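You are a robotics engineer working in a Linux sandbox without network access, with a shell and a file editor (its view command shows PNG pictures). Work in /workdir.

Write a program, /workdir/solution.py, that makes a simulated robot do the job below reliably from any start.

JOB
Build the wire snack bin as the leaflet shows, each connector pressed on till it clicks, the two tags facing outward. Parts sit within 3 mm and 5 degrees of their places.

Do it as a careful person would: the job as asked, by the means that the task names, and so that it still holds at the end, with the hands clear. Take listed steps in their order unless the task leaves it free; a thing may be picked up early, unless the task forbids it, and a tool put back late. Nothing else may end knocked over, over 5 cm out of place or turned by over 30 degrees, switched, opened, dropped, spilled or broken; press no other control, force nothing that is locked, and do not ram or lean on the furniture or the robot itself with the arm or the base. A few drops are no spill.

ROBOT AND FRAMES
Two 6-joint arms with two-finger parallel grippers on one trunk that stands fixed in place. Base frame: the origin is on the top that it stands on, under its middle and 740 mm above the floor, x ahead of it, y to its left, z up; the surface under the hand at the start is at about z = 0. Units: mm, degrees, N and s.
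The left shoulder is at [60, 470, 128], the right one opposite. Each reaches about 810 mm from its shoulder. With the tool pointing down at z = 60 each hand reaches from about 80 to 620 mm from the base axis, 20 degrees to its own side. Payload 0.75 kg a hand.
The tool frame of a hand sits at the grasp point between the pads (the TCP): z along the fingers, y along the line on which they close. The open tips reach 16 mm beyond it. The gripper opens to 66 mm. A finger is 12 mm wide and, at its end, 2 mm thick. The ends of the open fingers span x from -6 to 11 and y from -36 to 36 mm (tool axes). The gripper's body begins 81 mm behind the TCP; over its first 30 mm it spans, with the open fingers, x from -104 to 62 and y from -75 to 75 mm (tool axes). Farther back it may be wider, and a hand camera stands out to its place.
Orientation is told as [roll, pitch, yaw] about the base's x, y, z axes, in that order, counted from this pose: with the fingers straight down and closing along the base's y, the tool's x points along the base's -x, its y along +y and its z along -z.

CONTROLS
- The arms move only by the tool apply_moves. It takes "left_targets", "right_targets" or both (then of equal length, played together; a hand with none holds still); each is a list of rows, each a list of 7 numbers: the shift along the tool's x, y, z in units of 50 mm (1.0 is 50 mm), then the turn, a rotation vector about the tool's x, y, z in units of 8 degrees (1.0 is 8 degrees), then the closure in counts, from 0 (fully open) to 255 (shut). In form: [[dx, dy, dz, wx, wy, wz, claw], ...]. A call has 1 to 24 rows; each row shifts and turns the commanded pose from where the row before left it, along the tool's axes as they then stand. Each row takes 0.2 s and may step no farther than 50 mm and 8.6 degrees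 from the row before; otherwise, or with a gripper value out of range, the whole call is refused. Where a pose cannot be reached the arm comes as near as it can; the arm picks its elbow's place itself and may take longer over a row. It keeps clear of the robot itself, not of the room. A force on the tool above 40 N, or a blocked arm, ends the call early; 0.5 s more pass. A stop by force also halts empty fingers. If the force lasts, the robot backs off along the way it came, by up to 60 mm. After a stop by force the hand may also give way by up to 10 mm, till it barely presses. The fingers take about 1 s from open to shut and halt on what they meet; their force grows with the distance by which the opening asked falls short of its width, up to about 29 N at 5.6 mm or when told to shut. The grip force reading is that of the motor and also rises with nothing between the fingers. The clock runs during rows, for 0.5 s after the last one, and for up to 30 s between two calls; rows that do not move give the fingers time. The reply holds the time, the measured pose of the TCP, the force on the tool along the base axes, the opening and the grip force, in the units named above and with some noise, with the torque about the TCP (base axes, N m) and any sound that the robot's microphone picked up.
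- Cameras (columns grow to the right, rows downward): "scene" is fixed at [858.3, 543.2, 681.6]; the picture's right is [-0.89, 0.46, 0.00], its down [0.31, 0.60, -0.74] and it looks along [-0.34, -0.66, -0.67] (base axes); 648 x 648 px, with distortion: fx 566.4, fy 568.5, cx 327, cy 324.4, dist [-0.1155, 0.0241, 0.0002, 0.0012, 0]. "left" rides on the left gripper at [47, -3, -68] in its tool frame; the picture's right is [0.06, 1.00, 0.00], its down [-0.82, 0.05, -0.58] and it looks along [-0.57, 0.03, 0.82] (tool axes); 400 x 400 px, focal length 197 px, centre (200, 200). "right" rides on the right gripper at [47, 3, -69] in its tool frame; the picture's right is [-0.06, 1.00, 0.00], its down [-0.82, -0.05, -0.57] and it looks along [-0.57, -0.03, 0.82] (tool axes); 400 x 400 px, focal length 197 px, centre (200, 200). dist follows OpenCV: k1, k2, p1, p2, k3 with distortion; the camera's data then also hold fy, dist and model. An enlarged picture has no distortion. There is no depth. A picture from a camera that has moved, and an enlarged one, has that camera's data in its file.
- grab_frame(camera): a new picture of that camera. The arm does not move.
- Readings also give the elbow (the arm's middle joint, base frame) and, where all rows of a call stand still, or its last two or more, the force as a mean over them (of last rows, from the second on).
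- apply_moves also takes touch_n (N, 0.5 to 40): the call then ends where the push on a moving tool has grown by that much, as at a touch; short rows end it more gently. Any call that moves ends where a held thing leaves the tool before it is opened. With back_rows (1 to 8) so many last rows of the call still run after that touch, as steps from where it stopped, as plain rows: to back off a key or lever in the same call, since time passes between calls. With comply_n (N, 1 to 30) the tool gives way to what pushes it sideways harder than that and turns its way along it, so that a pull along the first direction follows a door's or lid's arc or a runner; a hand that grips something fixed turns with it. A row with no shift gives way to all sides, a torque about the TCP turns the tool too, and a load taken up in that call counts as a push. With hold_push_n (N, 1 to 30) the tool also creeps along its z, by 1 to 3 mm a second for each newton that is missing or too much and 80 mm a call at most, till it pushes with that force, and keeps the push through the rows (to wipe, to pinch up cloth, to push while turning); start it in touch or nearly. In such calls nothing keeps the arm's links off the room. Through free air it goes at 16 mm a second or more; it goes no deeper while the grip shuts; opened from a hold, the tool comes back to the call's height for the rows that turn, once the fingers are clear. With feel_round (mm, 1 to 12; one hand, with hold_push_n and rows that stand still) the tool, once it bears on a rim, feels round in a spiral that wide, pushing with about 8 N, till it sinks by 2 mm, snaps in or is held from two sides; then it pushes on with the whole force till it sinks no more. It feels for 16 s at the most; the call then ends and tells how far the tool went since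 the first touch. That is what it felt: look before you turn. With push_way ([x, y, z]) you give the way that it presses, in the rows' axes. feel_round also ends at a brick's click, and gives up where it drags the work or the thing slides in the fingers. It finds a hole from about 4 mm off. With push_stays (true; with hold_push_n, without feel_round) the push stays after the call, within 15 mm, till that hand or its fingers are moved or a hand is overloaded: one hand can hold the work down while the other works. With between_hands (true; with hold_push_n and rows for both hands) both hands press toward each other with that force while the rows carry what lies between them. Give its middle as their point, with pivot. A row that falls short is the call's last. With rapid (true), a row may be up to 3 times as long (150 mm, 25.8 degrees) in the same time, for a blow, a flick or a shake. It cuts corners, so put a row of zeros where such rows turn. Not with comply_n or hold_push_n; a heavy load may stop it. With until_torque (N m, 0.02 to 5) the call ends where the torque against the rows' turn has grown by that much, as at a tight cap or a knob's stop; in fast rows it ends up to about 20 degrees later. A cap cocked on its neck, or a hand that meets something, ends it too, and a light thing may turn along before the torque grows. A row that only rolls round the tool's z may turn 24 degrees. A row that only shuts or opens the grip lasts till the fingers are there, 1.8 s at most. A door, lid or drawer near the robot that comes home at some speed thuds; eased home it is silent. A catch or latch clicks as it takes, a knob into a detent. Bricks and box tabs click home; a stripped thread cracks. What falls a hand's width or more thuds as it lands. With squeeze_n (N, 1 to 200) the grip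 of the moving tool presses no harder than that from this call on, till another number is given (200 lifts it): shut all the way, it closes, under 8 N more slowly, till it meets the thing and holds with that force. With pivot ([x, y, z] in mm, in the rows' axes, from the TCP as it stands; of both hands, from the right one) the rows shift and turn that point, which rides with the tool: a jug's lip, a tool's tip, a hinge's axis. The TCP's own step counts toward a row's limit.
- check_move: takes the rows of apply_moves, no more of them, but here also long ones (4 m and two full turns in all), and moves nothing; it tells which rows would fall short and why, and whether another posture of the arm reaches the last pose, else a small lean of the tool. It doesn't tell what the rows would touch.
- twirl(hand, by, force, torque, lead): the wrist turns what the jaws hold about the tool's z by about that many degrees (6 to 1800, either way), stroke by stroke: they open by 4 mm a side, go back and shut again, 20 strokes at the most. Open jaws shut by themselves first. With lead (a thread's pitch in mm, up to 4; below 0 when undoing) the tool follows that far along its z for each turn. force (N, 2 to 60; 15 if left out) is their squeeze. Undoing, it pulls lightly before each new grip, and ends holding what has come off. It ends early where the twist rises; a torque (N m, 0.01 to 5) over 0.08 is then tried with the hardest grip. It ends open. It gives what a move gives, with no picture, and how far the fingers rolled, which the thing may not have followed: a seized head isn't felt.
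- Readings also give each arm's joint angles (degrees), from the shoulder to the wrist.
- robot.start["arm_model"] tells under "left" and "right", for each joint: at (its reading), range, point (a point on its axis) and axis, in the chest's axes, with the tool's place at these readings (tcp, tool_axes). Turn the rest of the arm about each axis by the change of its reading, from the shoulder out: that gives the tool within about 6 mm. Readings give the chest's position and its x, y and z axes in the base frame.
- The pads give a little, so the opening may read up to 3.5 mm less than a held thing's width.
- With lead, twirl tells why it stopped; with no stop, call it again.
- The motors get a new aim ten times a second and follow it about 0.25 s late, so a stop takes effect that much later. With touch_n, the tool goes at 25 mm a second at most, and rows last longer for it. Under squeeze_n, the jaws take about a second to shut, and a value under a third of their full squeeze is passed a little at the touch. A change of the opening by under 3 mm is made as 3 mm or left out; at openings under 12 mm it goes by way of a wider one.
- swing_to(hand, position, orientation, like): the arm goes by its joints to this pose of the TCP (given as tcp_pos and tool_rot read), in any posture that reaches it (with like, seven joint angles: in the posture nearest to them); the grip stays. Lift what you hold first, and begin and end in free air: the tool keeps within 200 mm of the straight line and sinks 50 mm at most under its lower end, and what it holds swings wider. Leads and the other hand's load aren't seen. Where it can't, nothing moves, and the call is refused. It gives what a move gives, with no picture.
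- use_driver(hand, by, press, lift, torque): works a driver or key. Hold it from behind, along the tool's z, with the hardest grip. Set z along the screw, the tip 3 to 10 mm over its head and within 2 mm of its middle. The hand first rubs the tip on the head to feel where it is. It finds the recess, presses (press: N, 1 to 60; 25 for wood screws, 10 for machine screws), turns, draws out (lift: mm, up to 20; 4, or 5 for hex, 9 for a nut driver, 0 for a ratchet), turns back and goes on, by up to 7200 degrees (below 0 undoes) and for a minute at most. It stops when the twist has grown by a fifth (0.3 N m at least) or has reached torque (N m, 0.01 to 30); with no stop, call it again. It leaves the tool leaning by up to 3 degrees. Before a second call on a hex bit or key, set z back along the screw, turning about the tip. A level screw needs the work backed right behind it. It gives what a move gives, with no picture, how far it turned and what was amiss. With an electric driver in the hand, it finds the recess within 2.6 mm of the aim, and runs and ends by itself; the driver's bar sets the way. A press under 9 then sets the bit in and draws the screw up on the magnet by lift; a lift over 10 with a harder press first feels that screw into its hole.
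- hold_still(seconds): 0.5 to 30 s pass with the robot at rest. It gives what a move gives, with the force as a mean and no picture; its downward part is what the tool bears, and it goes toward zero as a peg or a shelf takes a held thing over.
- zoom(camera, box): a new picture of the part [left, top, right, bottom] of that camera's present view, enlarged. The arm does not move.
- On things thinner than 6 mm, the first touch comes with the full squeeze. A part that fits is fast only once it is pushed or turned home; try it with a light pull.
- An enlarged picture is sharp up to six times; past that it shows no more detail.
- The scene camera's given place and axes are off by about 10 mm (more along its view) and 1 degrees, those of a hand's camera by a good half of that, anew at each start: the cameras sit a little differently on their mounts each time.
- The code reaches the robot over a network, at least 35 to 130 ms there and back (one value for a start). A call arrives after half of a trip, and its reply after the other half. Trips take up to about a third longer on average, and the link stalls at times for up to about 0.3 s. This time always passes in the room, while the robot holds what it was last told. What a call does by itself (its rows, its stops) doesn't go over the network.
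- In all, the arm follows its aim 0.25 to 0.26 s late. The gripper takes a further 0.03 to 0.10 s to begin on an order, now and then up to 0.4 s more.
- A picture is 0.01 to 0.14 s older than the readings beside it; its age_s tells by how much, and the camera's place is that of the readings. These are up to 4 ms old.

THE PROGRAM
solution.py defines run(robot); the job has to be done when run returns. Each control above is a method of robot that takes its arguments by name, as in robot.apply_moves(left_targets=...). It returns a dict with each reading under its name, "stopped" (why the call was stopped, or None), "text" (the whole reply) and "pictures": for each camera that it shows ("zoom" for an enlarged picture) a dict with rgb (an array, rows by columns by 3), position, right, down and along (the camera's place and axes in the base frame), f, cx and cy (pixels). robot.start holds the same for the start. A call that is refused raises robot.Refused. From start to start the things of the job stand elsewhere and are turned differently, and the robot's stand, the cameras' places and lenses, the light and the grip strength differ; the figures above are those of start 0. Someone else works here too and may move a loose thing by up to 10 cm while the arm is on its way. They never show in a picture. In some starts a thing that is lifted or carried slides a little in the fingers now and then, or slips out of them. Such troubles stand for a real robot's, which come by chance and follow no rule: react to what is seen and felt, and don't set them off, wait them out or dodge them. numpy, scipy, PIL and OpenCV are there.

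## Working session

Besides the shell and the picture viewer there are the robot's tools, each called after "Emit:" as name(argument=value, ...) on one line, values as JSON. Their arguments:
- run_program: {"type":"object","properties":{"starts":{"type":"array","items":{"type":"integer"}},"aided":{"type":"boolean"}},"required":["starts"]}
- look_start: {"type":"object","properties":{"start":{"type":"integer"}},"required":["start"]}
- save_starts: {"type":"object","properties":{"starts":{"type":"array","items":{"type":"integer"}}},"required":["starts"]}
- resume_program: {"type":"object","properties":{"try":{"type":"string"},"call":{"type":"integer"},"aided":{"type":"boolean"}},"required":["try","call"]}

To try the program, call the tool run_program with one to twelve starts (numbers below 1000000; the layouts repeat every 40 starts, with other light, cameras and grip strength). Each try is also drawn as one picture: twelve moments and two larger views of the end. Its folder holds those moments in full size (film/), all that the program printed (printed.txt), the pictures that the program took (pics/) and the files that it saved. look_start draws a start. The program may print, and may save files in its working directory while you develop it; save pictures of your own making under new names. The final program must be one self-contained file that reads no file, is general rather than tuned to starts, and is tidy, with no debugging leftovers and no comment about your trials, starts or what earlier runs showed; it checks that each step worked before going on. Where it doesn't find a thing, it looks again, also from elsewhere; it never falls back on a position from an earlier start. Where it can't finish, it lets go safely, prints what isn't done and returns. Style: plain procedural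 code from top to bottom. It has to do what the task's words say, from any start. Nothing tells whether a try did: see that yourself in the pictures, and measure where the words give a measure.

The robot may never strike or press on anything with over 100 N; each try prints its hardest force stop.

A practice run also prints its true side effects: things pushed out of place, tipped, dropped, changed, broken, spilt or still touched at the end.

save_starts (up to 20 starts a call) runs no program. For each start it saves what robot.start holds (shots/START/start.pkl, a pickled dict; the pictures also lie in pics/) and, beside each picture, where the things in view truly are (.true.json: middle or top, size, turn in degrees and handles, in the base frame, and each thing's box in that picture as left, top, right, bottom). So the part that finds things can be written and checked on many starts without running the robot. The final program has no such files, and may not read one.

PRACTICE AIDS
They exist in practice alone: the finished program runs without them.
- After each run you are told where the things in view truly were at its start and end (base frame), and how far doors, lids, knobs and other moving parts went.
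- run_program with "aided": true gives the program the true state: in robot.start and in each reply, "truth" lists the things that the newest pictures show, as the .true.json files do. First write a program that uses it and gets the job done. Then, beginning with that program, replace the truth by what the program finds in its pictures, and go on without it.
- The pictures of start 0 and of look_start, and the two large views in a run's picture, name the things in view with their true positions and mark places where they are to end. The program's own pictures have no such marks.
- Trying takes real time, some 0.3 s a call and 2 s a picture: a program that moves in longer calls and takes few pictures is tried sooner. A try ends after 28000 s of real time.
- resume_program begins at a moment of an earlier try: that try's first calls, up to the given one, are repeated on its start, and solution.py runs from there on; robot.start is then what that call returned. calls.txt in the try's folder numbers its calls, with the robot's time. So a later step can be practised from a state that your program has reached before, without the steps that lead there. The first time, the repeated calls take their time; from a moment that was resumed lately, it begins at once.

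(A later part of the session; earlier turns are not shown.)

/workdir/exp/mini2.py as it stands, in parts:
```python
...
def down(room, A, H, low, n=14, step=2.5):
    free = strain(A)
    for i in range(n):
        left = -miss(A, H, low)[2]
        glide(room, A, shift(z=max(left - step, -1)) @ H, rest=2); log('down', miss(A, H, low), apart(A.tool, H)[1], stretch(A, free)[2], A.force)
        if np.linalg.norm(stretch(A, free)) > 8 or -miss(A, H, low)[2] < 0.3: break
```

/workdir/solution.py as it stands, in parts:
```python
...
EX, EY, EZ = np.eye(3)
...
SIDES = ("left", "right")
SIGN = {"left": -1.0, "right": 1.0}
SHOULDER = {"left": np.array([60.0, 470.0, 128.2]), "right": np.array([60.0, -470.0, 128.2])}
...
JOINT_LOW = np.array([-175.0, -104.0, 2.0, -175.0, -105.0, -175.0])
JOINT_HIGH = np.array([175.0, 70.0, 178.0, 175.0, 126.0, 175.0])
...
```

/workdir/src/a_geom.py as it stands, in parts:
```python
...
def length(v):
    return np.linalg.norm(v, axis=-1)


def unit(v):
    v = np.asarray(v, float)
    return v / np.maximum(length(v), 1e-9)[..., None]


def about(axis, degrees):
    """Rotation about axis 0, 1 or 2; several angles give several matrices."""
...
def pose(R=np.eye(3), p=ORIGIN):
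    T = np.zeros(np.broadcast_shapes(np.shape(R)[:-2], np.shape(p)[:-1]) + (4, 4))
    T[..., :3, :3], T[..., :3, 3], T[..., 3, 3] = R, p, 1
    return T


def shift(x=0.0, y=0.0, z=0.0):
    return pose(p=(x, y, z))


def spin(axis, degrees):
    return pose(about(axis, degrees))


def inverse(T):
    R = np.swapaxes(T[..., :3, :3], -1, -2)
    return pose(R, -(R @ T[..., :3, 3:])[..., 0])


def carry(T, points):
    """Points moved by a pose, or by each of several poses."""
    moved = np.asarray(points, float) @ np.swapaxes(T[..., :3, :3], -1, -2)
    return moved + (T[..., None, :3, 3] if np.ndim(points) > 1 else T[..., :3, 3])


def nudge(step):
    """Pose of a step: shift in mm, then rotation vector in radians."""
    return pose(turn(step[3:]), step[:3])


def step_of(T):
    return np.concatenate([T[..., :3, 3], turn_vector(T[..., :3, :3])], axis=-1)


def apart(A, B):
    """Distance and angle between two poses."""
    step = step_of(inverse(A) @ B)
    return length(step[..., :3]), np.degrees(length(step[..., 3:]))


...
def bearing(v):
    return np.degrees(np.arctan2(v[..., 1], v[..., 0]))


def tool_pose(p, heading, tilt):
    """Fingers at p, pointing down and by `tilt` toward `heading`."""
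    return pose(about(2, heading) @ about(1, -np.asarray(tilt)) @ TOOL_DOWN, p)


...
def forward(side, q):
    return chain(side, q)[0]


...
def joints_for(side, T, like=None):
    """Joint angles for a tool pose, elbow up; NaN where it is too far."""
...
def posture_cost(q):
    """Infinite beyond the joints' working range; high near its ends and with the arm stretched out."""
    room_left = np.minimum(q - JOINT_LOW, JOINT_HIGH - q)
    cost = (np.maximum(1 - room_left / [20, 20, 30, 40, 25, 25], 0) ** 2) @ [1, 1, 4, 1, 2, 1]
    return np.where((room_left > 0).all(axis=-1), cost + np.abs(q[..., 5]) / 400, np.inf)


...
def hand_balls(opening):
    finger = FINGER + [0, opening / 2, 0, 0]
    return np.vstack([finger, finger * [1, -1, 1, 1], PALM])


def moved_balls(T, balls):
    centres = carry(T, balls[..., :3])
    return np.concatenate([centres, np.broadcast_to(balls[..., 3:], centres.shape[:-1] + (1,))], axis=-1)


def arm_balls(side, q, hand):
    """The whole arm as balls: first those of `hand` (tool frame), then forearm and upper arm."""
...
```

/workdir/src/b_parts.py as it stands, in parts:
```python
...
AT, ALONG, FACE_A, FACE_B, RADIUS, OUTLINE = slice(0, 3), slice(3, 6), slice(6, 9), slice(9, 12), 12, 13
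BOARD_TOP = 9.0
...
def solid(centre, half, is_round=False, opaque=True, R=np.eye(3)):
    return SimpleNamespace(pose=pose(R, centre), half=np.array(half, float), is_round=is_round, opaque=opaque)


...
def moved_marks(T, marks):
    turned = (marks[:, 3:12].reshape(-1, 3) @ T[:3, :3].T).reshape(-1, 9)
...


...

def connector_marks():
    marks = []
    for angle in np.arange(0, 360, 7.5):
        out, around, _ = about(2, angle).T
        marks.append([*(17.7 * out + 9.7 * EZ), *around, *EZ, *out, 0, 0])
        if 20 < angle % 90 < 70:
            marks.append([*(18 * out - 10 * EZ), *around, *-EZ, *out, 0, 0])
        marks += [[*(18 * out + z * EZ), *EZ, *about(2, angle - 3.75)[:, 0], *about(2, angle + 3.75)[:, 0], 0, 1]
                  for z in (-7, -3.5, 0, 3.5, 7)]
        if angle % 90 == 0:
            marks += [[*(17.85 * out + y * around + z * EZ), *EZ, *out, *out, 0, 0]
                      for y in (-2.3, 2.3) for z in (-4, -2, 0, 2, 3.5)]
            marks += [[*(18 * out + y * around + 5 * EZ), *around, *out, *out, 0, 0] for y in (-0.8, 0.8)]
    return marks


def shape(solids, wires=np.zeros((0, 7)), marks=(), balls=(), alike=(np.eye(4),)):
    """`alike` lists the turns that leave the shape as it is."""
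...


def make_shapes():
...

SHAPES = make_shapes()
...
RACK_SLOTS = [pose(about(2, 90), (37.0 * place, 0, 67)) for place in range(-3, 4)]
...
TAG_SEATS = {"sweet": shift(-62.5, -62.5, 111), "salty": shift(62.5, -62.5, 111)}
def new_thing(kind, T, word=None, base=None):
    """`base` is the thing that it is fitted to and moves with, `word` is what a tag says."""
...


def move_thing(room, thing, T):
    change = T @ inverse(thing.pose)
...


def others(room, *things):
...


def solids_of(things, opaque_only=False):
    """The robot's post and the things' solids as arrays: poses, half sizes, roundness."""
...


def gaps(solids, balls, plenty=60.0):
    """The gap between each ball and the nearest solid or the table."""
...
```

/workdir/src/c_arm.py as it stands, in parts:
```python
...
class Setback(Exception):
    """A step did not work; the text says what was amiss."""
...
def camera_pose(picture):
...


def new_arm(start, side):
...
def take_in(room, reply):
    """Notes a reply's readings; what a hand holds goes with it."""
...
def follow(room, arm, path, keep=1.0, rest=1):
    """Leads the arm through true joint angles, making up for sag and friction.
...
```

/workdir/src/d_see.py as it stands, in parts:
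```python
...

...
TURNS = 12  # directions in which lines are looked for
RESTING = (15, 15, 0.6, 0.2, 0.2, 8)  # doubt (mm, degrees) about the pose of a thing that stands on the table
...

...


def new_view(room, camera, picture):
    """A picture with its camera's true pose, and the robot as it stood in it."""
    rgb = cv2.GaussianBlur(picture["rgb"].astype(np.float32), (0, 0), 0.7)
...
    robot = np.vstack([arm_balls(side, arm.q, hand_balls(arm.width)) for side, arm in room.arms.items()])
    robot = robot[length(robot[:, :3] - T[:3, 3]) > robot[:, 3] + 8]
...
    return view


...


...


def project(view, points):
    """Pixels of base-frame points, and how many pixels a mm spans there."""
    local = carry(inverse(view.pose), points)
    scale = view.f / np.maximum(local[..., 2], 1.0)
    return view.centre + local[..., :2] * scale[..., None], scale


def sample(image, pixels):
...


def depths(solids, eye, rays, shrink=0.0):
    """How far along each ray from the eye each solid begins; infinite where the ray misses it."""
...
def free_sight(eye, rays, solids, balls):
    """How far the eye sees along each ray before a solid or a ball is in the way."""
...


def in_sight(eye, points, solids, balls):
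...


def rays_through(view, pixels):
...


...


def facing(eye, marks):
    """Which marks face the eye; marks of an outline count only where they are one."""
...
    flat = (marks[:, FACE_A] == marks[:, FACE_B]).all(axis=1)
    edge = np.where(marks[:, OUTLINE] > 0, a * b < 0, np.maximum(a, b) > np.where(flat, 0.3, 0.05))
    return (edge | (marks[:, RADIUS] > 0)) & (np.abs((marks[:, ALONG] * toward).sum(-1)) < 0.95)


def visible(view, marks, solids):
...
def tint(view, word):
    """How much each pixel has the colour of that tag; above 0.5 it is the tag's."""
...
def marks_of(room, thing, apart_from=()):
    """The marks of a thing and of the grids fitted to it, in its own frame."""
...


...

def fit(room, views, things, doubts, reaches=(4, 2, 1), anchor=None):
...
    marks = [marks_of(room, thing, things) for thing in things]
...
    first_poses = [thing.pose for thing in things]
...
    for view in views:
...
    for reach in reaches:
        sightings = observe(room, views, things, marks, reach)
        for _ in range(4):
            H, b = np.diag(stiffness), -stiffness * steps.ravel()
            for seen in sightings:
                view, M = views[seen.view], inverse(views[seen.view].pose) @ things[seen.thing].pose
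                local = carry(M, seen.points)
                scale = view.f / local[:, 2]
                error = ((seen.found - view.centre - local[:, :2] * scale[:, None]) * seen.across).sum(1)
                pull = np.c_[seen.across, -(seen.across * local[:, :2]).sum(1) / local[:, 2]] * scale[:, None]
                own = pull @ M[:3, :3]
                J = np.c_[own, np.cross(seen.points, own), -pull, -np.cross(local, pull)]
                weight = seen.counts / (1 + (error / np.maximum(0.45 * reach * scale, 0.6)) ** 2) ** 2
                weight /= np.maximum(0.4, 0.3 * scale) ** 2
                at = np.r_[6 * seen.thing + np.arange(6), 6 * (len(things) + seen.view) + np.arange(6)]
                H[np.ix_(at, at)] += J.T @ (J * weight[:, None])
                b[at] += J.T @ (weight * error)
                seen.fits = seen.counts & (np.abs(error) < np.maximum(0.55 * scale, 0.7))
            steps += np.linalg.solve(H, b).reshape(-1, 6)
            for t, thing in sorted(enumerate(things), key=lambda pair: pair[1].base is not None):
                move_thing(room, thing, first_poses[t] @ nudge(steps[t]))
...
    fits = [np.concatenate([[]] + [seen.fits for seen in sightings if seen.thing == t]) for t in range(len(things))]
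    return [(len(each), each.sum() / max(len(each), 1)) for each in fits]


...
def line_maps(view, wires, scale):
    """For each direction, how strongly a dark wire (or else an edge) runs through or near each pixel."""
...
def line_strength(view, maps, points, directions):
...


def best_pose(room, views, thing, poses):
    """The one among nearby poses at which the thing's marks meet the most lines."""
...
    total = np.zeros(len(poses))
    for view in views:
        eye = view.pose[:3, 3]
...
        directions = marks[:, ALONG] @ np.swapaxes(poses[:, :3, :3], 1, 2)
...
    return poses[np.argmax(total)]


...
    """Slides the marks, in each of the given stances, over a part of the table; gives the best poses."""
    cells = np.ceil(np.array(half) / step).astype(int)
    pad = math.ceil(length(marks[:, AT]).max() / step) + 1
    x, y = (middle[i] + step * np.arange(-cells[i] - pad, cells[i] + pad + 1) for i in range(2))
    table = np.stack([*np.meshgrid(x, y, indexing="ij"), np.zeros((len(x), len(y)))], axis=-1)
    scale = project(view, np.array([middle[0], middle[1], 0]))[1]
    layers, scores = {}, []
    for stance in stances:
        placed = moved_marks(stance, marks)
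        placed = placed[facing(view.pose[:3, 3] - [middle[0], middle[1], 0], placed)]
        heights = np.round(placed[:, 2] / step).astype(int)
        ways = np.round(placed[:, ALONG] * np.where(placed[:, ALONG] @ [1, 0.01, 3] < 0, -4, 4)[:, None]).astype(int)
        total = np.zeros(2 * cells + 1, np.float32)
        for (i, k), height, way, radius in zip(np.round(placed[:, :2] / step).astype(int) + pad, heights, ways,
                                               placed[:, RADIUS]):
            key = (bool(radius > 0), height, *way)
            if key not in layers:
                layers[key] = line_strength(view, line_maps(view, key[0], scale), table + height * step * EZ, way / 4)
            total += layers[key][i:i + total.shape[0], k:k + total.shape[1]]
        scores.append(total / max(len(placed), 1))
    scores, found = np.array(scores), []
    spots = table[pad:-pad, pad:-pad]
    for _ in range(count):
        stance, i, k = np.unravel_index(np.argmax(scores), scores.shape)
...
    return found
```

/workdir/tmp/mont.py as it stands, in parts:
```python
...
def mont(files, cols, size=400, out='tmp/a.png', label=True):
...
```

View /workdir/tmp/a.png

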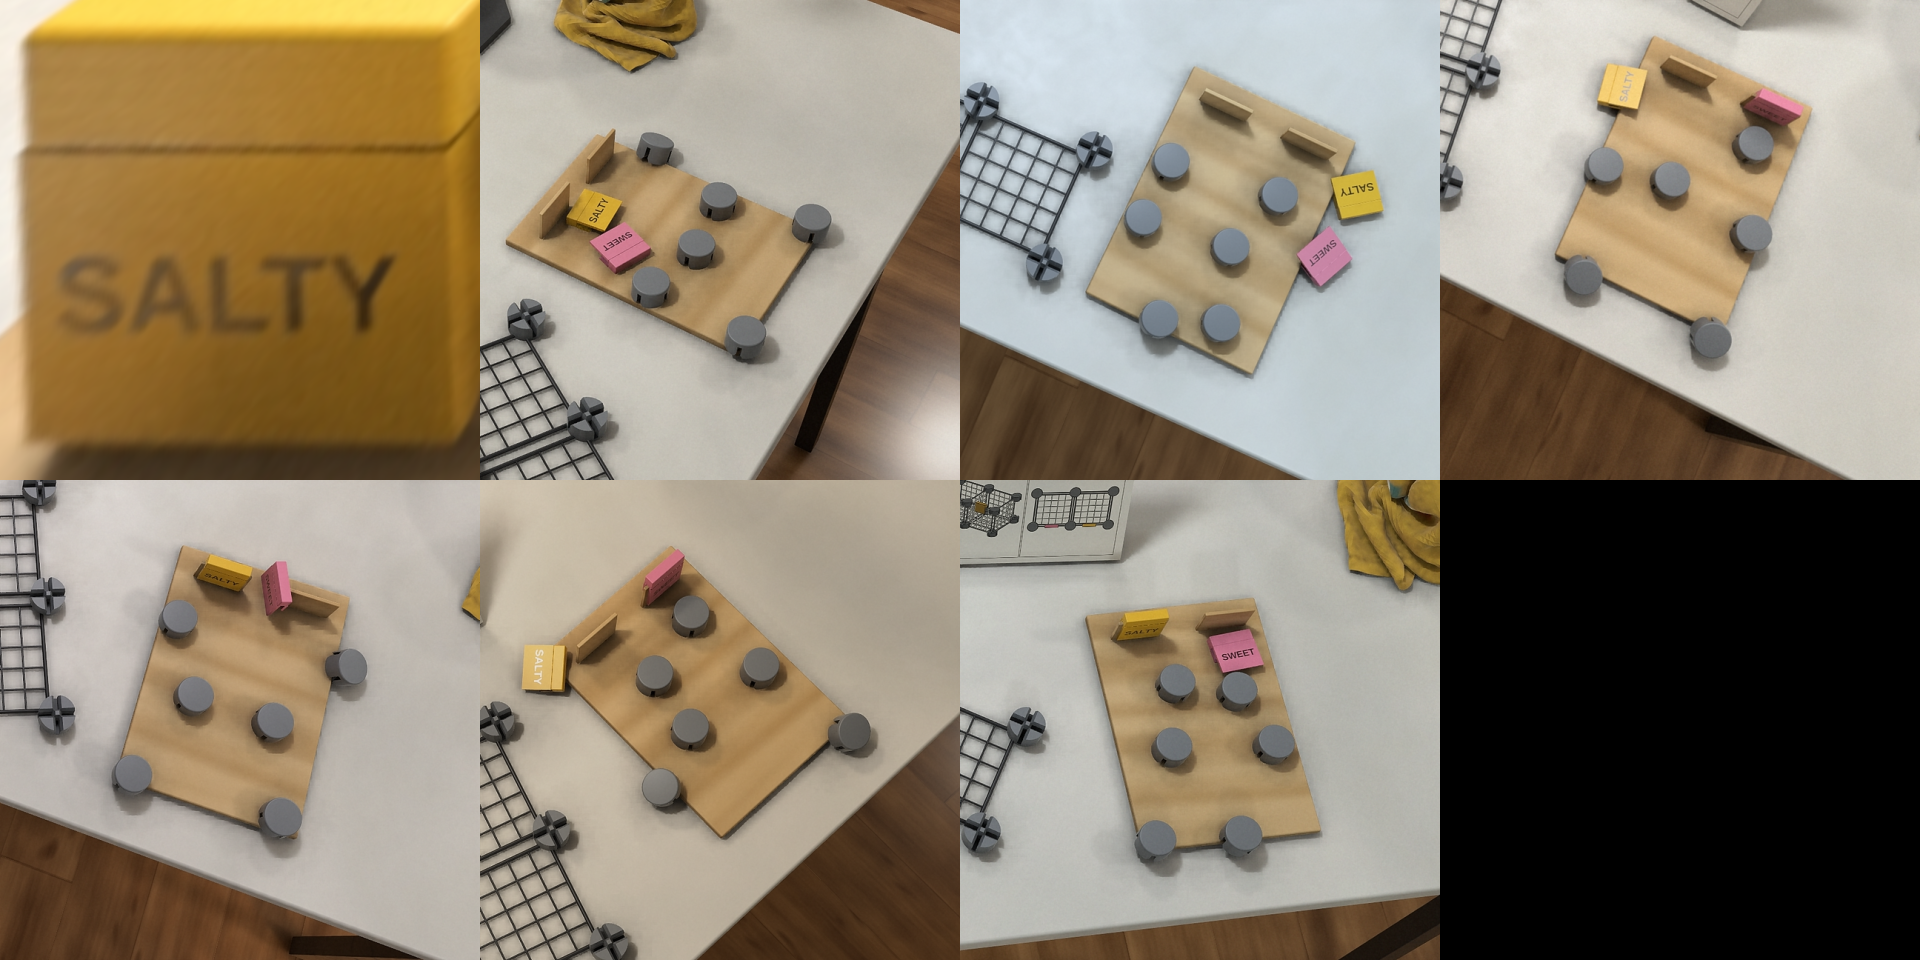

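```bash
cd /workdir && python3 - <<'EOF'
p='src/d_see.py'; s=open(p).read()
# views
i=s.index('def new_view'); j=s.index('def project')
s=s[:i]+'''def eye_of(room, camera):
    return room.scene_pose if camera == "scene" else room.arms[camera].tool @ room.arms[camera].mount


def new_view(room, camera, picture):
    """A picture with its camera's true pose, and the robot as it stood in it."""
    rgb = cv2.GaussianBlur(picture["rgb"].astype(np.float32), (0, 0), 0.7)
    T = eye_of(room, camera)
    robot = np.vstack([arm_balls(side, arm.q, hand_balls(arm.width)) for side, arm in room.arms.items()])
    robot = robot[length(robot[:, :3] - T[:3, 3]) > robot[:, 3] + 8]
    view = SimpleNamespace(camera=camera, rgb=rgb, logs=np.log(rgb + 12), gray=np.log(rgb.mean(axis=2) + 12),
                           taken_at=T, pose=T, doubt=np.array([1, 1, 1, 0.1, 0.1, 0.1]), f=picture["f"],
                           centre=np.array([picture["cx"], picture["cy"]]) - 0.5, size=len(rgb), robot=robot, maps={})
    if camera not in room.white:
        room.white[camera] = table_colour(view)
    view.white = room.white[camera]
    return view


def look(room, camera, middle, half):
    """An enlarged picture of what lies within `half` mm of a point."""
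    lens = room.lenses[camera]
    local = carry(inverse(eye_of(room, camera)), middle)
    slope = local[:2] / max(local[2], 1)
    size, bend = len(lens["rgb"]), 1 + lens.get("dist", [0])[0] * min(slope @ slope, 1)
    reach = round(np.clip(lens["f"] * half * (1 + slope @ slope) / length(local), size / 12 + 0.5, size / 2 - 1))
    x, y = np.clip([lens["cx"], lens["cy"]] + lens["f"] * slope * bend, reach, size - reach).round().astype(int).tolist()
    reply = room.robot.zoom(camera=camera, box=[x - reach, y - reach, x + reach, y + reach])
    return new_view(room, camera, reply["pictures"]["zoom"])


def table_colour(view):
    """The colour in which this camera shows the white table."""
    pixels = np.stack(np.meshgrid(*[np.linspace(2, view.size - 3, 50)] * 2), axis=-1)
    on_table = (np.abs(spot_at(view, pixels, 0) - WORK_MIDDLE)[..., :2] < 0.8 * WORK_HALF).all(axis=-1)
    colours = sample(view.rgb, pixels)[on_table | (on_table.sum() < 50)]
    return np.median(colours[colours.min(axis=1) >= np.percentile(colours.min(axis=1), 55)], axis=0)


'''+s[j:]
s=s.replace('''TURNS = 12 ''','''WORK_MIDDLE, WORK_HALF = np.array([480.0, 30.0, 0.0]), np.array([260.0, 540.0])  # the table within reach
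TURNS = 12 ''')
s=s.replace('''def facing(eye, marks):''','''def spot_at(view, pixels, height):
    """Where the rays through the pixels come down to that height."""
    rays = rays_through(view, pixels)
    return view.pose[:3, 3] + rays * ((height - view.pose[2, 3]) / np.minimum(rays[..., 2], -1e-3))[..., None]


def facing(eye, marks):''')
s=s.replace('''    toward = unit(eye - marks[:, AT])
    a, b = (marks[:, FACE_A] * toward).sum(1), (marks[:, FACE_B] * toward).sum(1)''','''    toward = unit(eye[..., None, :] - marks[:, AT])
    a, b = (marks[:, FACE_A] * toward).sum(-1), (marks[:, FACE_B] * toward).sum(-1)''')
s=s.replace('(np.abs((marks[:, ALONG] * toward).sum(1)) < 0.95)','(np.abs((marks[:, ALONG] * toward).sum(-1)) < 0.95)')
i=s.index('def fit('); j=s.index('    for reach in reaches:')
s=s[:i]+'''def fit(room, views, things, doubts, reaches=(4, 2, 1), anchor=None):
    """Moves the things, and the cameras as far as their poses are in doubt, till the marks lie on what the
    views show. The camera `anchor` stays. Gives for each thing how many marks show and which share fits."""
    marks = [marks_of(room, thing, things) for thing in things]
    doubts = list(doubts) + [view.doubt * (0.2 if view.camera == anchor else 1) for view in views]
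    stiffness = ((np.array(doubts) * TO_RADIANS) ** -2).ravel()
    first_poses = [thing.pose for thing in things]
    steps = np.zeros((len(doubts), 6))
    for view in views:
        view.pose = view.taken_at
'''+s[j:]
s=s.replace('6 * stand[seen.view] + np.arange(6)','6 * (len(things) + seen.view) + np.arange(6)')
s=s.replace('''            for v, view in enumerate(views):
                view.pose = first_poses[stand[v]] @ nudge(steps[stand[v]])''','''            for view, step in zip(views, steps[len(things):]):
                view.pose = view.taken_at @ nudge(step)''')
i=s.index('def best_pose'); j=s.index('def sweep')
s=s[:i]+'''def best_pose(room, views, thing, poses):
    """The one among nearby poses at which the thing's marks meet the most lines."""
    solids, marks = solids_of(others(room, thing), opaque_only=True), thing.shape.marks
    total = np.zeros(len(poses))
    for view in views:
        eye = view.pose[:3, 3]
        shown = facing(carry(inverse(poses), eye), marks) & in_sight(eye, carry(thing.pose, marks[:, AT]), solids, view.robot)
        maps = line_maps(view, thing.kind == "grid", project(view, thing.pose[:3, 3])[1])
        directions = marks[:, ALONG] @ np.swapaxes(poses[:, :3, :3], 1, 2)
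        total += (line_strength(view, maps, carry(poses, marks[:, AT]), directions) * shown).sum(axis=1)
    return poses[np.argmax(total)]


'''+s[j:]
s=s.replace("""def sweep(view, marks, stances, middle, half, step, count=1, spacing=30):""","""def sweep(view, marks, stances, middle, half, step, count):""")
s=s.replace("""        found.append((float(scores[stance, i, k]), shift(*spots[i, k]) @ stances[stance]))
        scores[:, length(spots - spots[i, k]) < spacing] = -1""","""        found.append(shift(*spots[i, k]) @ stances[stance])
        scores[:, length(spots - spots[i, k]) < 8 * step] = -1""")
open(p,'w').write(s)
p='src/b_parts.py'; s=open(p).read()
s=s.replace("SHAPES = make_shapes()","SHAPES = make_shapes()\nLETTERING = solid((0, -5.5, -5.5), (18, 0.2, 4))")
open(p,'w').write(s)
EOF
cat > src/e_path.py <<'EOF'

# ------------------------------------------------------------------ ways through the air


def other_arm(room, arm):
    return room.arms["left" if arm.side == "right" else "right"]


def bulk(arm):
    """The hand and what it holds, as balls in the tool frame."""
    if arm.held is None:
        return hand_balls(max(arm.width, arm.opening))
    return np.vstack([hand_balls(arm.width), moved_balls(arm.grip, arm.held.shape.balls)])


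def clearance(room, arm, q, hand, leave_out=(), with_other_arm=True):
    """The least gap between the arm, at each of the joint angles q, and everything else."""
    balls = arm_balls(arm.side, q, hand)
    gap = gaps(solids_of(others(room, arm.held, *leave_out)), balls)
    if with_other_arm:
        other = other_arm(room, arm)
        theirs = arm_balls(other.side, other.q, hand_balls(other.width))
        between = (cdist(balls.reshape(-1, 4)[:, :3], theirs[:, :3]) - theirs[:, 3]).min(axis=1)
        gap = np.minimum(gap, between.reshape(gap.shape) - balls[..., 3])
    return gap.min(axis=-1)


def lifted(room, side, q):
    """q itself and postures above it or nearer to the shoulder, to be passed on the way."""
    T = forward(side, q)
    inward = unit((SHOULDER[side] - T[:3, 3]) * [1, 1, 0])
    steps = [up * EZ + back * inward for up, back in ((50, 0), (40, 60), (130, 0), (130, 80))]
    options = np.vstack([joints_for(side, pose(p=steps) @ T, q), q + np.outer([15, 32], [0, -1, 0.3, 0, 0, 0])])
    return [q] + list(options[np.isfinite(posture_cost(options))])


def spare_room(room, arm, route, hand):
    """By how much the route keeps the distance that is asked of it, and its least gap."""
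    path = [route[0]]
    for a, b in zip(route, route[1:]):
        path += list(np.linspace(a, b, 2 + int(np.abs(b - a) @ [10, 10, 8, 4, 4, 2.5] / 14))[1:])
    path = np.array(path)
    gap = clearance(room, arm, path, hand)
    gone = np.r_[0, np.cumsum(length(np.diff(forward(arm.side, path)[:, :3, 3], axis=0)))]
    asked = np.minimum(np.minimum(gap[0] + 0.2 * gone, gap[-1] + 0.2 * (gone[-1] - gone)) - 3, room.margin)
    return (gap - asked).min(), gap.min() - min(gap[0], gap[-1], 12)


def travel(room, arm, goal):
    """Takes the arm to the joint angles `goal`, clear of everything."""
    hand, start = bulk(arm), arm.q
    routes = [[start, a, b, goal] for a in lifted(room, arm.side, start) for b in lifted(room, arm.side, goal)]
    routes.sort(key=lambda route: (np.abs(np.diff(route, axis=0)) @ [1, 1, 1, 0.2, 0.2, 0.1]).sum())
    for _ in range(120):
        route = routes[room.chance.integers(len(routes))][:4]
        share = room.chance.uniform(0.1, 0.9, 6)
        detour = route[1] + share * (route[2] - route[1]) + room.chance.normal(0, [12, 12, 12, 25, 20, 30])
        routes.append([start, route[1], np.clip(detour, JOINT_LOW, JOINT_HIGH), route[-1 if len(route) < 4 else 2], goal])
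    best = (-10.0, None)
    for route in routes:
        spare, least = spare_room(room, arm, route, hand)
        if spare > best[0] and least > -3.5:
            best = (spare, route)
        if best[0] >= 0:
            break
    if best[1] is None:
        raise Setback(f"there is no free way for the {arm.side} arm")
    route = [q for q, before in zip(best[1][1:], best[1]) if np.abs(q - before).max() > 1e-6]
    log("travel", arm.side, len(route), "spare", best[0], "goal", goal, brief(forward(arm.side, goal)))
    follow(room, arm, route, keep=0)


def camera_at(point, heading, slant, roll, distance):
    """A camera that looks at the point from that distance, `slant` from straight down."""
    R = about(2, heading) @ about(1, -np.asarray(slant)) @ np.array([-EY, -EX, -EZ]).T @ about(2, roll)
    return pose(R @ about(0, -12), point - R[..., 2] * np.asarray(distance)[..., None])


def viewpoints(room, arm, point, near, far, count=900):
    """Joint angles, in free air, from which the hand's camera has the point in sight."""
    heading, slant, roll, distance = room.chance.uniform([-90, 10, -130, near], [90, 65, 130, far], (count, 4)).T
    eyes = camera_at(point, bearing(point - SHOULDER[arm.side]) + heading, slant, roll, distance)
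    q = joints_for(arm.side, eyes @ inverse(arm.mount))
    q = q[posture_cost(q) < 1.5][:250]
    return q[clearance(room, arm, q, bulk(arm)) > room.margin + 5] if len(q) else q


def park(room, arm):
    """Takes the arm to its own side, from where its camera sees the middle of the table."""
    place = np.array([330, -520 * SIGN[arm.side], 290])
    goal = joints_for(arm.side, tool_pose(place, 62 * SIGN[arm.side], 22))
    if np.abs(arm.q - goal).max() > 4:
        travel(room, arm, goal)
EOF
cat > src/f_find.py <<'EOF'

# ------------------------------------------------------------------ finding the things

TAG_STANCES = ([shift(z=z) @ spin(0, side) for z in (5.5, 14.5) for side in (-90, 90)] + [shift(z=30), shift(z=36)]
               + [shift(z=12) @ spin(0, -90 + lean) for lean in (-16, 16)])
CONNECTOR_STANCES = np.array([shift(z=10), shift(z=19)]
                             + [shift(z=16.5) @ spin(2, a) @ spin(0, 22) for a in range(0, 360, 45)])


def things_of(room, kind):
    return [thing for thing in room.things if thing.kind == kind]


def outlooks(room, middle, half):
    """Views of a part of the table: first from the scene camera, then from the hands."""
    yield look(room, "scene", middle, half)
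    for arm in sorted(room.arms.values(), key=lambda arm: length(middle - SHOULDER[arm.side])):
        options = viewpoints(room, arm, middle, min(half + 100, 350), min(half + 220, 500))
        for q in options[:2] if arm.held is None else ():
            park(room, other_arm(room, arm))
            travel(room, arm, q)
            yield look(room, arm.side, middle, half)


def search(room, view, thing, turns, middle, half, heights=(0,), doubt=RESTING):
    """Tries a big thing at its likeliest places in a view and leaves it at the best; gives how well it fits."""
    marks = marks_of(room, thing)
    marks = marks[(marks[:, RADIUS] > 0) | (marks[:, 2] > BOARD_TOP - 1)]
    if len(marks) > 300:
        marks = marks[(marks[:, RADIUS] != 1) & ((marks[:, RADIUS] == 0) | (marks[:, 2] > 70) | (marks[:, 2] < 3))]
    stances = [shift(z=z) @ spin(2, turned) for turned in turns for z in heights]
    tried = []
    for T in sweep(view, marks[::1 + len(marks) // 150], stances, middle, half, 2.5, 4):
        move_thing(room, thing, T)
        shown, share = fit(room, [view], [thing], [doubt], (5, 3, 1.5))[0]
        tried.append((share * min(shown / 40, 1), thing.pose))
    log("search", thing.kind, view.camera, [(s, brief(T)[[0, 1, 2, 5]]) for s, T in tried])
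    share, T = max(tried, key=lambda pair: pair[0])
    move_thing(room, thing, T)
    return share


def find_big(room, thing, turns, middle, half, enough, **how):
    for view in outlooks(room, middle, max(half) + 60):
        if search(room, view, thing, turns, middle, half, **how) > enough:
            return view
    raise Setback(f"the {thing.kind} is not to be seen")


def fit_connector(room, views, connector, doubt, anchor=None):
    """Fits first its rims, then the turn of its slots."""
    fit(room, views, [connector], [(*doubt[:5], 0.1)], (6, 3, 1.5), anchor)
    connector.pose = best_pose(room, views, connector, connector.pose @ spin(2, np.arange(-45, 45, 2.0)))
    return fit(room, views, [connector], [(*doubt[:5], 3)], (1.5, 1), anchor)[0]


def is_grey(view, connector):
    """Whether the top is plain grey all over."""
    face = carry(connector.pose, [(x, y, 10) for x in (-8, 0, 8) for y in (-8, 0, 8)])
    colours = sample(view.rgb, project(view, face)[0][None])[0] / view.white
    shade = np.sort(colours.mean(axis=1))
    return 0.15 < shade[4] < 0.95 and shade[7] < 1.3 * shade[2] and np.median(np.ptp(colours, axis=1)) < 0.3 * shade[4]


def find_connectors(room, view, middle, half):
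    """Adds the loose connectors that a view shows and that are not known yet."""
    marks = SHAPES["connector"].marks
    rims = marks[(marks[:, FACE_A] != marks[:, FACE_B]).any(axis=1)]
    for T in sweep(view, rims, CONNECTOR_STANCES, middle, half, 1.6, 24):
        known = others(room, *things_of(room, "board"), *things_of(room, "rack"), *things_of(room, "tag"))
        if len(things_of(room, "connector")) < 6 and gaps(solids_of(known), np.r_[T[:2, 3], 19, 0]) > 8:
            connector = new_thing("connector", T)
            if is_grey(view, connector):
                shown, share = fit_connector(room, [view], connector, (5, 5, 1.5, 5, 5))
                log("connector?", shown, share, brief(connector.pose))
                if shown > 35 and share > 0.62:
                    room.things.append(connector)


def tag_scores(room, views, tag, poses):
    """How well the tag's outline and lettering, at each of the poses, agree with the views."""
    boxes = tag.shape.solids + [LETTERING]
    solids = [(poses[:, None] @ np.array([box.pose for box in boxes])).reshape(-1, 4, 4),
              np.tile([box.half for box in boxes], (len(poses), 1)), np.zeros(4 * len(poses), bool)]
    total = np.zeros(len(poses))
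    for view in views:
        middle, scale = project(view, np.median(poses[:, :3, 3], axis=0))
        pixels = middle + scale * np.stack(np.meshgrid(*[np.linspace(-39, 39, 32)] * 2), axis=-1)
        coloured = (tint(view, tag.word) > 0.5).astype(np.uint8)
        body = cv2.morphologyEx(coloured, cv2.MORPH_CLOSE, np.ones((int(3.5 * scale) | 1,) * 2, np.uint8))
        ink = cv2.blur((body - coloured).astype(np.float32), (int(5 * scale) | 1,) * 2)
        body, ink = sample(body, pixels).ravel() > 0, sample(ink, pixels).ravel() > 0.17
        rays = rays_through(view, pixels.reshape(-1, 2))
        free = free_sight(view.pose[:3, 3], rays, solids_of(others(room, tag), opaque_only=True), view.robot)
        own = depths(solids, view.pose[:3, 3], rays).reshape(len(poses), 4, -1)
        hit = own[:, :3].min(axis=1) < np.where(body, np.inf, free)
        letters = hit & (own[:, 3] < own[:, :3].min(axis=1))
        total += ((hit & body).sum(1) + 1) / ((hit | body).sum(1) + 1)
        total += 0.15 * (((letters & ink).sum(1) + 8) / ((letters | ink & body).sum(1) + 8) - 1)
    return total / len(views)


def patches(view, word):
    """Pixels in the middle of the patches that have the tag's colour and about its size, largest first."""
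    _, _, stats, _ = cv2.connectedComponentsWithStats((tint(view, word) > 0.5).astype(np.uint8))
    middles = stats[1:, :2] + stats[1:, 2:4] / 2
    spots = spot_at(view, middles, 20)
    areas = stats[1:, 4] / project(view, spots)[1] ** 2
    fitting = (areas > 200) & (areas < 3200) & (np.abs(spots - WORK_MIDDLE)[:, :2] < WORK_HALF + 40).all(axis=1)
    return middles[fitting][np.argsort(-areas[fitting])]


def place_tag(room, views, tag, pixel, anchor=None):
    """Works out how the tag stands or lies whose middle the first view shows at that pixel."""
    poses = spin(2, np.arange(0, 360, 12.0))[:, None] @ np.array(TAG_STANCES)
    poses = poses.reshape(-1, 4, 4)
    poses[:, :3, 3] = spot_at(views[0], pixel, poses[:, 2, 3])
    scores, tried = tag_scores(room, views, tag, poses), []
    for _ in range(7):
        tag.pose = poses[np.argmax(scores)]
        scores[apart(tag.pose, poses)[1] < 30] = -1
        fit(room, views, [tag], [(8, 8, 8, 6, 6, 6)], (6, 3, 1.5), anchor)
        sunk = max(-gaps(solids_of(others(room, tag)), moved_balls(tag.pose, tag.shape.balls)).min() - 3, 0)
        tried.append((tag_scores(room, views, tag, tag.pose[None])[0] - 0.005 * sunk, tag.pose))
    log("tag?", tag.word, [(s, brief(T)) for s, T in sorted(tried, key=lambda pair: -pair[0])[:3]])
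    score, tag.pose = max(tried, key=lambda pair: pair[0])
    return score


def find_tag(room, view, word):
    """Adds the tag, if the view shows it."""
    for pixel in patches(view, word)[:3]:
        spot, tag = spot_at(view, pixel, 20), new_thing("tag", np.eye(4), word)
        close = look(room, view.camera, spot, 60)
        if place_tag(room, [close], tag, project(close, spot)[0]) > 0.66:
            room.things.append(tag)
            return
EOF
cat > tmp/lib.py <<'EOF'
import pickle,sys,glob,json,time,os
sys.path.insert(0,'/workdir/tmp'); from mont import mont
for _f in sorted(glob.glob('/workdir/src/*.py')): exec(compile(open(_f).read(),_f,'exec'))
np.set_printoptions(precision=1,suppress=True,linewidth=200)
def brief(T): return np.round(np.r_[T[:3,3],Rotation.from_matrix(T[:3,:3]).as_euler('xyz',degrees=True)],1)
def _fmt(x):
    if isinstance(x, np.ndarray): return np.round(x, 1).tolist() if x.dtype.kind == 'f' else x.tolist()
    if isinstance(x, (float, np.floating)): return round(float(x), 2)
    if isinstance(x, (list, tuple)): return [_fmt(y) for y in x]
    return x
QUIET=[False]
def log(*a):
    if not QUIET[0]: print(*[_fmt(x) for x in a])
def load_pic(f):
    j=json.load(open(f[:-4]+'.json')); j['rgb']=cv2.imread(f)[:,:,::-1].copy(); return j
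def load_run(run):
    L=pickle.load(open(run+'/log.pkl','rb'))
    files=sorted(glob.glob(run+'/pics/*.png'),key=lambda f:int(f.split('/')[-1].split('_')[0]))
    idx=[i for i,l in enumerate(L) if i and l[2]['pictures']]
    return L,dict(zip(idx,files[len(files)-len(idx):]))
def fake_room(start):
    room=SimpleNamespace(robot=None,arms={s:new_arm(start,s) for s in SIDES},clicks=0,things=[],scene_pose=camera_pose(start['pictures']['scene']),white={},chance=np.random.default_rng(0),margin=22,lenses=start['pictures'])
    take_in(room,start); return room
def draw(room,view,things,k=1,all_marks=False):
    im=cv2.resize(np.clip(view.rgb[:,:,::-1],0,255).astype(np.uint8),None,fx=k,fy=k,interpolation=cv2.INTER_CUBIC)
    solids=solids_of(others(room,*things)+list(things),True)
    for t in things:
        m=moved_marks(t.pose,marks_of(room,t,things)); m=m[visible(view,m,solids)]
        for a,b in zip(project(view,m[:,AT]-m[:,ALONG])[0],project(view,m[:,AT]+m[:,ALONG])[0]):
            cv2.line(im,tuple((((a+.5)*k-.5)*16).astype(int)),tuple((((b+.5)*k-.5)*16).astype(int)),(0,255,0),1,cv2.LINE_AA,4)
    return im
EOF
cat > tmp/s1.py <<'EOF'
exec(open('tmp/lib.py').read())
ims=[]
for s in map(int,sys.argv[1:]):
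    L,F=load_run(f'runs/014_start{s}'); room=fake_room(L[0][2]); take_in(room,L[4][2]); tr=L[0][2]['truth']; t0=time.time()
    vw=lambda i:new_view(room,'scene',load_pic(F[i])); v=vw(6); print('---',s,room.white)
    fl=new_thing('floor',np.eye(4)); room.things.append(fl)
    search(room,v,fl,np.arange(0,180,2.),WORK_MIDDLE,WORK_HALF,doubt=(30,30,30,2,2,8))
    fl.pose=pose(about(2,bearing(fl.pose[:3,0])),spot_at(v,project(v,fl.pose[:3,3])[0],0)); v.doubt=np.array([12,12,16,1,1,1]); print(fit(room,[v],[fl],[RESTING],(5,3,1.5)),brief(fl.pose),step_of(inverse(v.taken_at)@v.pose)/TO_RADIANS)
    t=[t for t in tr if 'floor' in t['name']][0]; yaw=bearing(fl.pose[:3,0]); yaw+=(t['yaw']-yaw+90)%180-90; G=pose(about(2,yaw),[*t['centre'][:2],0]); room.scene_pose=G@inverse(fl.pose)@v.pose; fl.pose=G; v=vw(6)
    rk=new_thing('rack',np.eye(4)); room.things+=[rk]+[new_thing('grid',S,base=rk) for S in RACK_SLOTS]
    search(room,v,rk,np.arange(-90,90,2.),WORK_MIDDLE,WORK_HALF)
    lf=new_thing('leaflet',np.eye(4)); room.things.append(lf); search(room,vw(10),lf,np.arange(-45,45,1.),(280,30),(150,330),doubt=(15,15,2,.3,2,5))
    bd=new_thing('board',np.eye(4)); room.things.append(bd); search(room,v,bd,np.arange(0,360,2.),WORK_MIDDLE,WORK_HALF); t1=time.time()
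    v=vw(9); look=lambda *a:vw(9)
    find_connectors(room,v,bd.pose[:3,3],(200,200)); t2=time.time()
    for w in TAG_SEATS: find_tag(room,v,w)
    for th in things_of(room,'connector')+things_of(room,'tag'):
        t=min((t for t in tr if th.kind in t['name']),key=lambda t:length(t['centre']-th.pose[:3,3])); print('   ',th.kind,th.pose[:3,3]-t['centre'],round(bearing(th.pose[:3,0])),t['yaw'],round(np.degrees(np.arccos(th.pose[2,2]))),t['tilt'])
    print('time',t1-t0,t2-t1,time.time()-t2); v.pose=v.taken_at
    ims.append(draw(room,v,things_of(room,'connector')+things_of(room,'tag')+[bd]))
mont(ims,3,640)
EOF
rm -f tmp/a.png; python3 tmp/s1.py 2 10 11
```

```text
--- 2 {'scene': array([205.7, 202.5, 192.9], dtype=float32)}
search floor scene [[1.0, [485.2, 31.7, -4.1, 148.6]], [0.84, [473.5, 12.7, -4.3, 148.6]], [0.85, [504.4, 19.8, -3.9, 148.6]], [0.83, [497.0, 50.6, -3.7, 148.6]]]
[(221, np.float64(1.0))] [488.9  27.7  -0.   -0.   -0.  148.6] [-0.6 -4.4 -5.7 -0.4  0.1 -0.1]
search rack scene [[0.94, [469.5, -278.1, 0.2, 9.2]], [0.72, [433.2, -284.4, 0.2, 9.2]], [0.86, [506.0, -272.3, 0.2, 9.3]], [0.49, [359.7, -296.0, 0.1, 9.2]]]
search leaflet scene [[0.72, [279.3, -120.5, 5.8, -1.8]], [0.84, [283.1, -20.6, 5.9, -1.7]], [0.61, [288.4, 81.7, -0.6, -1.7]], [0.56, [290.4, 179.2, 5.6, -1.5]]]
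search board scene [[0.55, [477.0, 304.2, 0.2, -1.4]], [0.33, [579.9, 127.2, -0.1, -179.6]], [0.49, [423.6, -272.8, -0.0, -170.8]], [0.21, [582.0, 487.4, -0.0, 179.8]]]
connector? 64 0.94 [502.4, 379.6, 9.7, 0.9, -0.8, -2.8]
connector? 76 0.87 [596.1, 400.1, 11.2, 0.2, -0.9, 26.6]
connector? 93 0.66 [410.7, 413.3, 11.3, 26.1, 0.5, 177.9]
connector? 82 0.62 [514.6, 305.0, 16.7, 1.0, 0.4, -14.1]
connector? 94 0.88 [500.9, 237.7, 17.5, 0.8, -0.7, -7.5]
connector? 84 0.86 [604.7, 231.5, 18.1, 0.1, -1.2, 6.3]
tag? sweet [[0.91, [450.6, 266.8, 14.8, 89.2, -0.3, -111.5]], [0.89, [447.3, 274.7, 6.0, 95.8, -7.5, 62.0]], [0.86, [450.4, 266.9, 14.5, -91.4, 0.9, -111.9]]]
tag? salty [[0.9, [400.3, 304.9, 4.8, 90.1, 0.7, -82.5]], [0.89, [397.7, 303.7, 4.7, 89.6, 0.4, 95.9]], [0.87, [400.4, 305.9, 5.5, 90.0, 0.0, -168.0]]]
    connector [-1.6  8.6 -9.3] -3 89.0 1 0
    connector [ 0.1  6.1 -7.8] 27 25.0 1 0
    connector [-1.3  7.3 -4.7] 178 177.0 26 24
    connector [-0.4  3.  -2.3] -14 -92.0 1 0
    connector [-0.1  1.7 -1.5] -8 82.0 1 0
    connector [ 0.7  0.5 -0.9] 6 -172.0 1 0
    tag [ 0.6 -0.2  0.8] -111 -112.0 89 90
    tag [-3.7 10.9 -9.2] -83 96.0 90 90
time 5.41510272026062 3.571566104888916 0.3819541931152344
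--- 10 {'scene': array([198.4, 190.8, 186. ], dtype=float32)}
search floor scene [[1.0, [538.5, 91.8, 18.6, 22.0]], [0.84, [517.7, 83.3, 18.6, 22.0]], [0.81, [547.2, 71.1, 19.7, 22.0]], [0.82, [529.8, 112.5, 17.5, 22.0]]]
[(222, np.float64(1.0))] [538.   96.6   0.   -0.    0.   22.2] [-2.7 -1.9 17.4 -0.5  0.4 -0.3]
search rack scene [[0.96, [520.8, -169.4, 0.1, -3.4]], [0.85, [557.4, -172.2, -0.0, -3.4]], [0.75, [483.5, -167.7, -0.0, -3.5]], [0.7, [447.2, -164.8, 0.1, -3.5]]]
search leaflet scene [[0.84, [345.7, -39.7, 4.8, 0.3]], [0.71, [344.4, 60.9, 4.8, 0.5]], [0.91, [347.1, -140.0, 5.1, 0.1]], [0.53, [342.1, 161.3, 3.8, 0.6]]]
search board scene [[0.53, [537.2, 357.8, 0.1, 0.6]], [0.08, [510.4, 132.8, -0.1, 107.2]], [0.07, [591.5, -52.5, -0.0, -65.1]], [0.09, [537.2, 138.1, 0.0, 107.9]]]
connector? 95 0.83 [484.4, 459.8, 14.6, 18.5, 9.9, 152.1]
connector? 77 0.96 [565.6, 401.8, 17.2, 0.1, -1.3, -13.6]
connector? 62 0.84 [563.9, 323.0, 8.6, 0.1, -0.3, -40.7]
connector? 68 0.85 [490.5, 286.4, 9.2, -0.8, -0.2, -30.4]
connector? 60 0.7 [649.0, 434.9, 15.4, 33.7, -20.6, 75.5]
connector? 62 0.81 [661.2, 286.4, 9.5, 0.1, -2.3, -33.0]
tag? sweet [[0.86, [431.3, 370.8, 26.3, -2.3, 0.1, 21.9]], [0.77, [422.1, 375.2, 4.8, 90.4, 10.6, 40.9]], [0.76, [421.3, 376.8, 6.6, 87.0, -3.2, -118.1]]]
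tag? salty [[0.88, [441.7, 313.1, 45.7, 0.2, -0.4, 90.7]], [0.76, [420.9, 321.4, 1.6, 73.7, 16.8, 153.0]], [0.75, [420.7, 321.6, 5.9, 89.6, 1.5, -110.1]]]
    connector [ 0.4  1.8 -1.4] 152 -27.0 21 22
    connector [ 0.6  0.8 -1.8] -14 166.0 1 0
    connector [ -3.1   2.  -10.4] -41 141.0 0 0
    connector [-3.5  1.4 -9.8] -30 151.0 1 0
    connector [-4.   4.9 -3.6] 75 102.0 39 0
    connector [-0.8  0.4 -9.5] -33 -34.0 2 0
    tag [-0.7  1.8 -3.7] 22 21.0 2 3
    tag [ 4.7 -0.9  9.7] 91 91.0 0 0
time 5.081076145172119 3.242161273956299 0.4023325443267822
--- 11 {'scene': array([205.7, 195.1, 175.9], dtype=float32)}
search floor scene [[1.0, [453.6, 60.2, 1.0, 163.7]], [0.83, [459.9, 81.7, 1.2, 163.7]], [0.84, [432.1, 66.5, 1.1, 163.7]], [0.81, [447.3, 38.7, 0.8, 163.7]]]
[(224, np.float64(1.0))] [460.8  54.4  -0.   -0.   -0.1 163.6] [-0.4 -6.3 -1.2 -0.9  0.1  0. ]
search rack scene [[0.97, [480.1, -217.3, -0.2, 15.4]], [0.87, [516.2, -207.3, -0.1, 15.4]], [0.92, [551.6, -197.4, 0.0, 15.5]], [0.78, [444.6, -227.1, -0.1, 15.4]]]
search leaflet scene [[0.88, [264.8, -7.7, 3.2, -3.6]], [0.75, [271.5, 92.8, 3.7, -3.5]], [0.7, [258.1, -108.4, 2.9, -3.8]], [0.59, [277.3, 193.6, 3.2, -3.4]]]
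search board scene [[0.65, [478.9, 303.6, 0.9, -0.3]], [0.55, [498.1, -226.2, -0.0, -164.6]], [0.5, [491.0, -200.3, -0.0, -164.6]], [0.38, [455.6, -238.0, 0.0, 15.4]]]
connector? 62 0.94 [417.6, 359.7, 10.1, 0.8, 1.3, -38.6]
connector? 62 0.95 [505.7, 371.3, 10.3, 1.5, -0.4, 22.6]
connector? 62 0.89 [439.0, 288.4, 9.2, 1.6, -0.8, 40.5]
connector? 77 0.94 [505.5, 271.3, 18.0, 1.7, -0.2, -39.0]
connector? 61 0.75 [527.9, 209.2, 8.4, 5.9, -2.1, 27.0]
connector? 93 0.85 [615.7, 387.2, 14.7, 18.9, -5.8, 107.3]
tag? sweet [[0.86, [374.7, 358.8, 31.1, -0.7, 0.4, 90.0]], [0.86, [379.7, 356.0, 32.8, 12.7, -21.2, -83.0]], [0.73, [366.9, 369.3, 3.3, 89.7, 0.9, -129.4]]]
tag? salty [[0.78, [355.3, 215.5, 2.8, 87.8, 3.2, -135.5]], [0.76, [356.8, 215.1, 5.1, -97.6, 2.7, -136.5]], [0.74, [358.3, 213.2, 11.8, -73.7, 1.4, -46.2]]]
    connector [-1.4  5.7 -8.9] -39 -129.0 2 0
    connector [-0.3  5.3 -8.7] 23 -157.0 2 0
    connector [-2.   5.4 -9.8] 41 -137.0 2 0
    connector [ 0.5  1.3 -1. ] -39 140.0 2 0
    connector [-1.1  0.2 -7.6] 27 91.0 6 21
    connector [ 1.7  2.2 -1.3] 107 107.0 20 22
    tag [-0.3  3.8 -4.9] 90 90.0 1 0
    tag [-2.7  5.5 -8.2] -135 -46.0 88 78
time 4.757257461547852 3.1506311893463135 0.40605759620666504
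```

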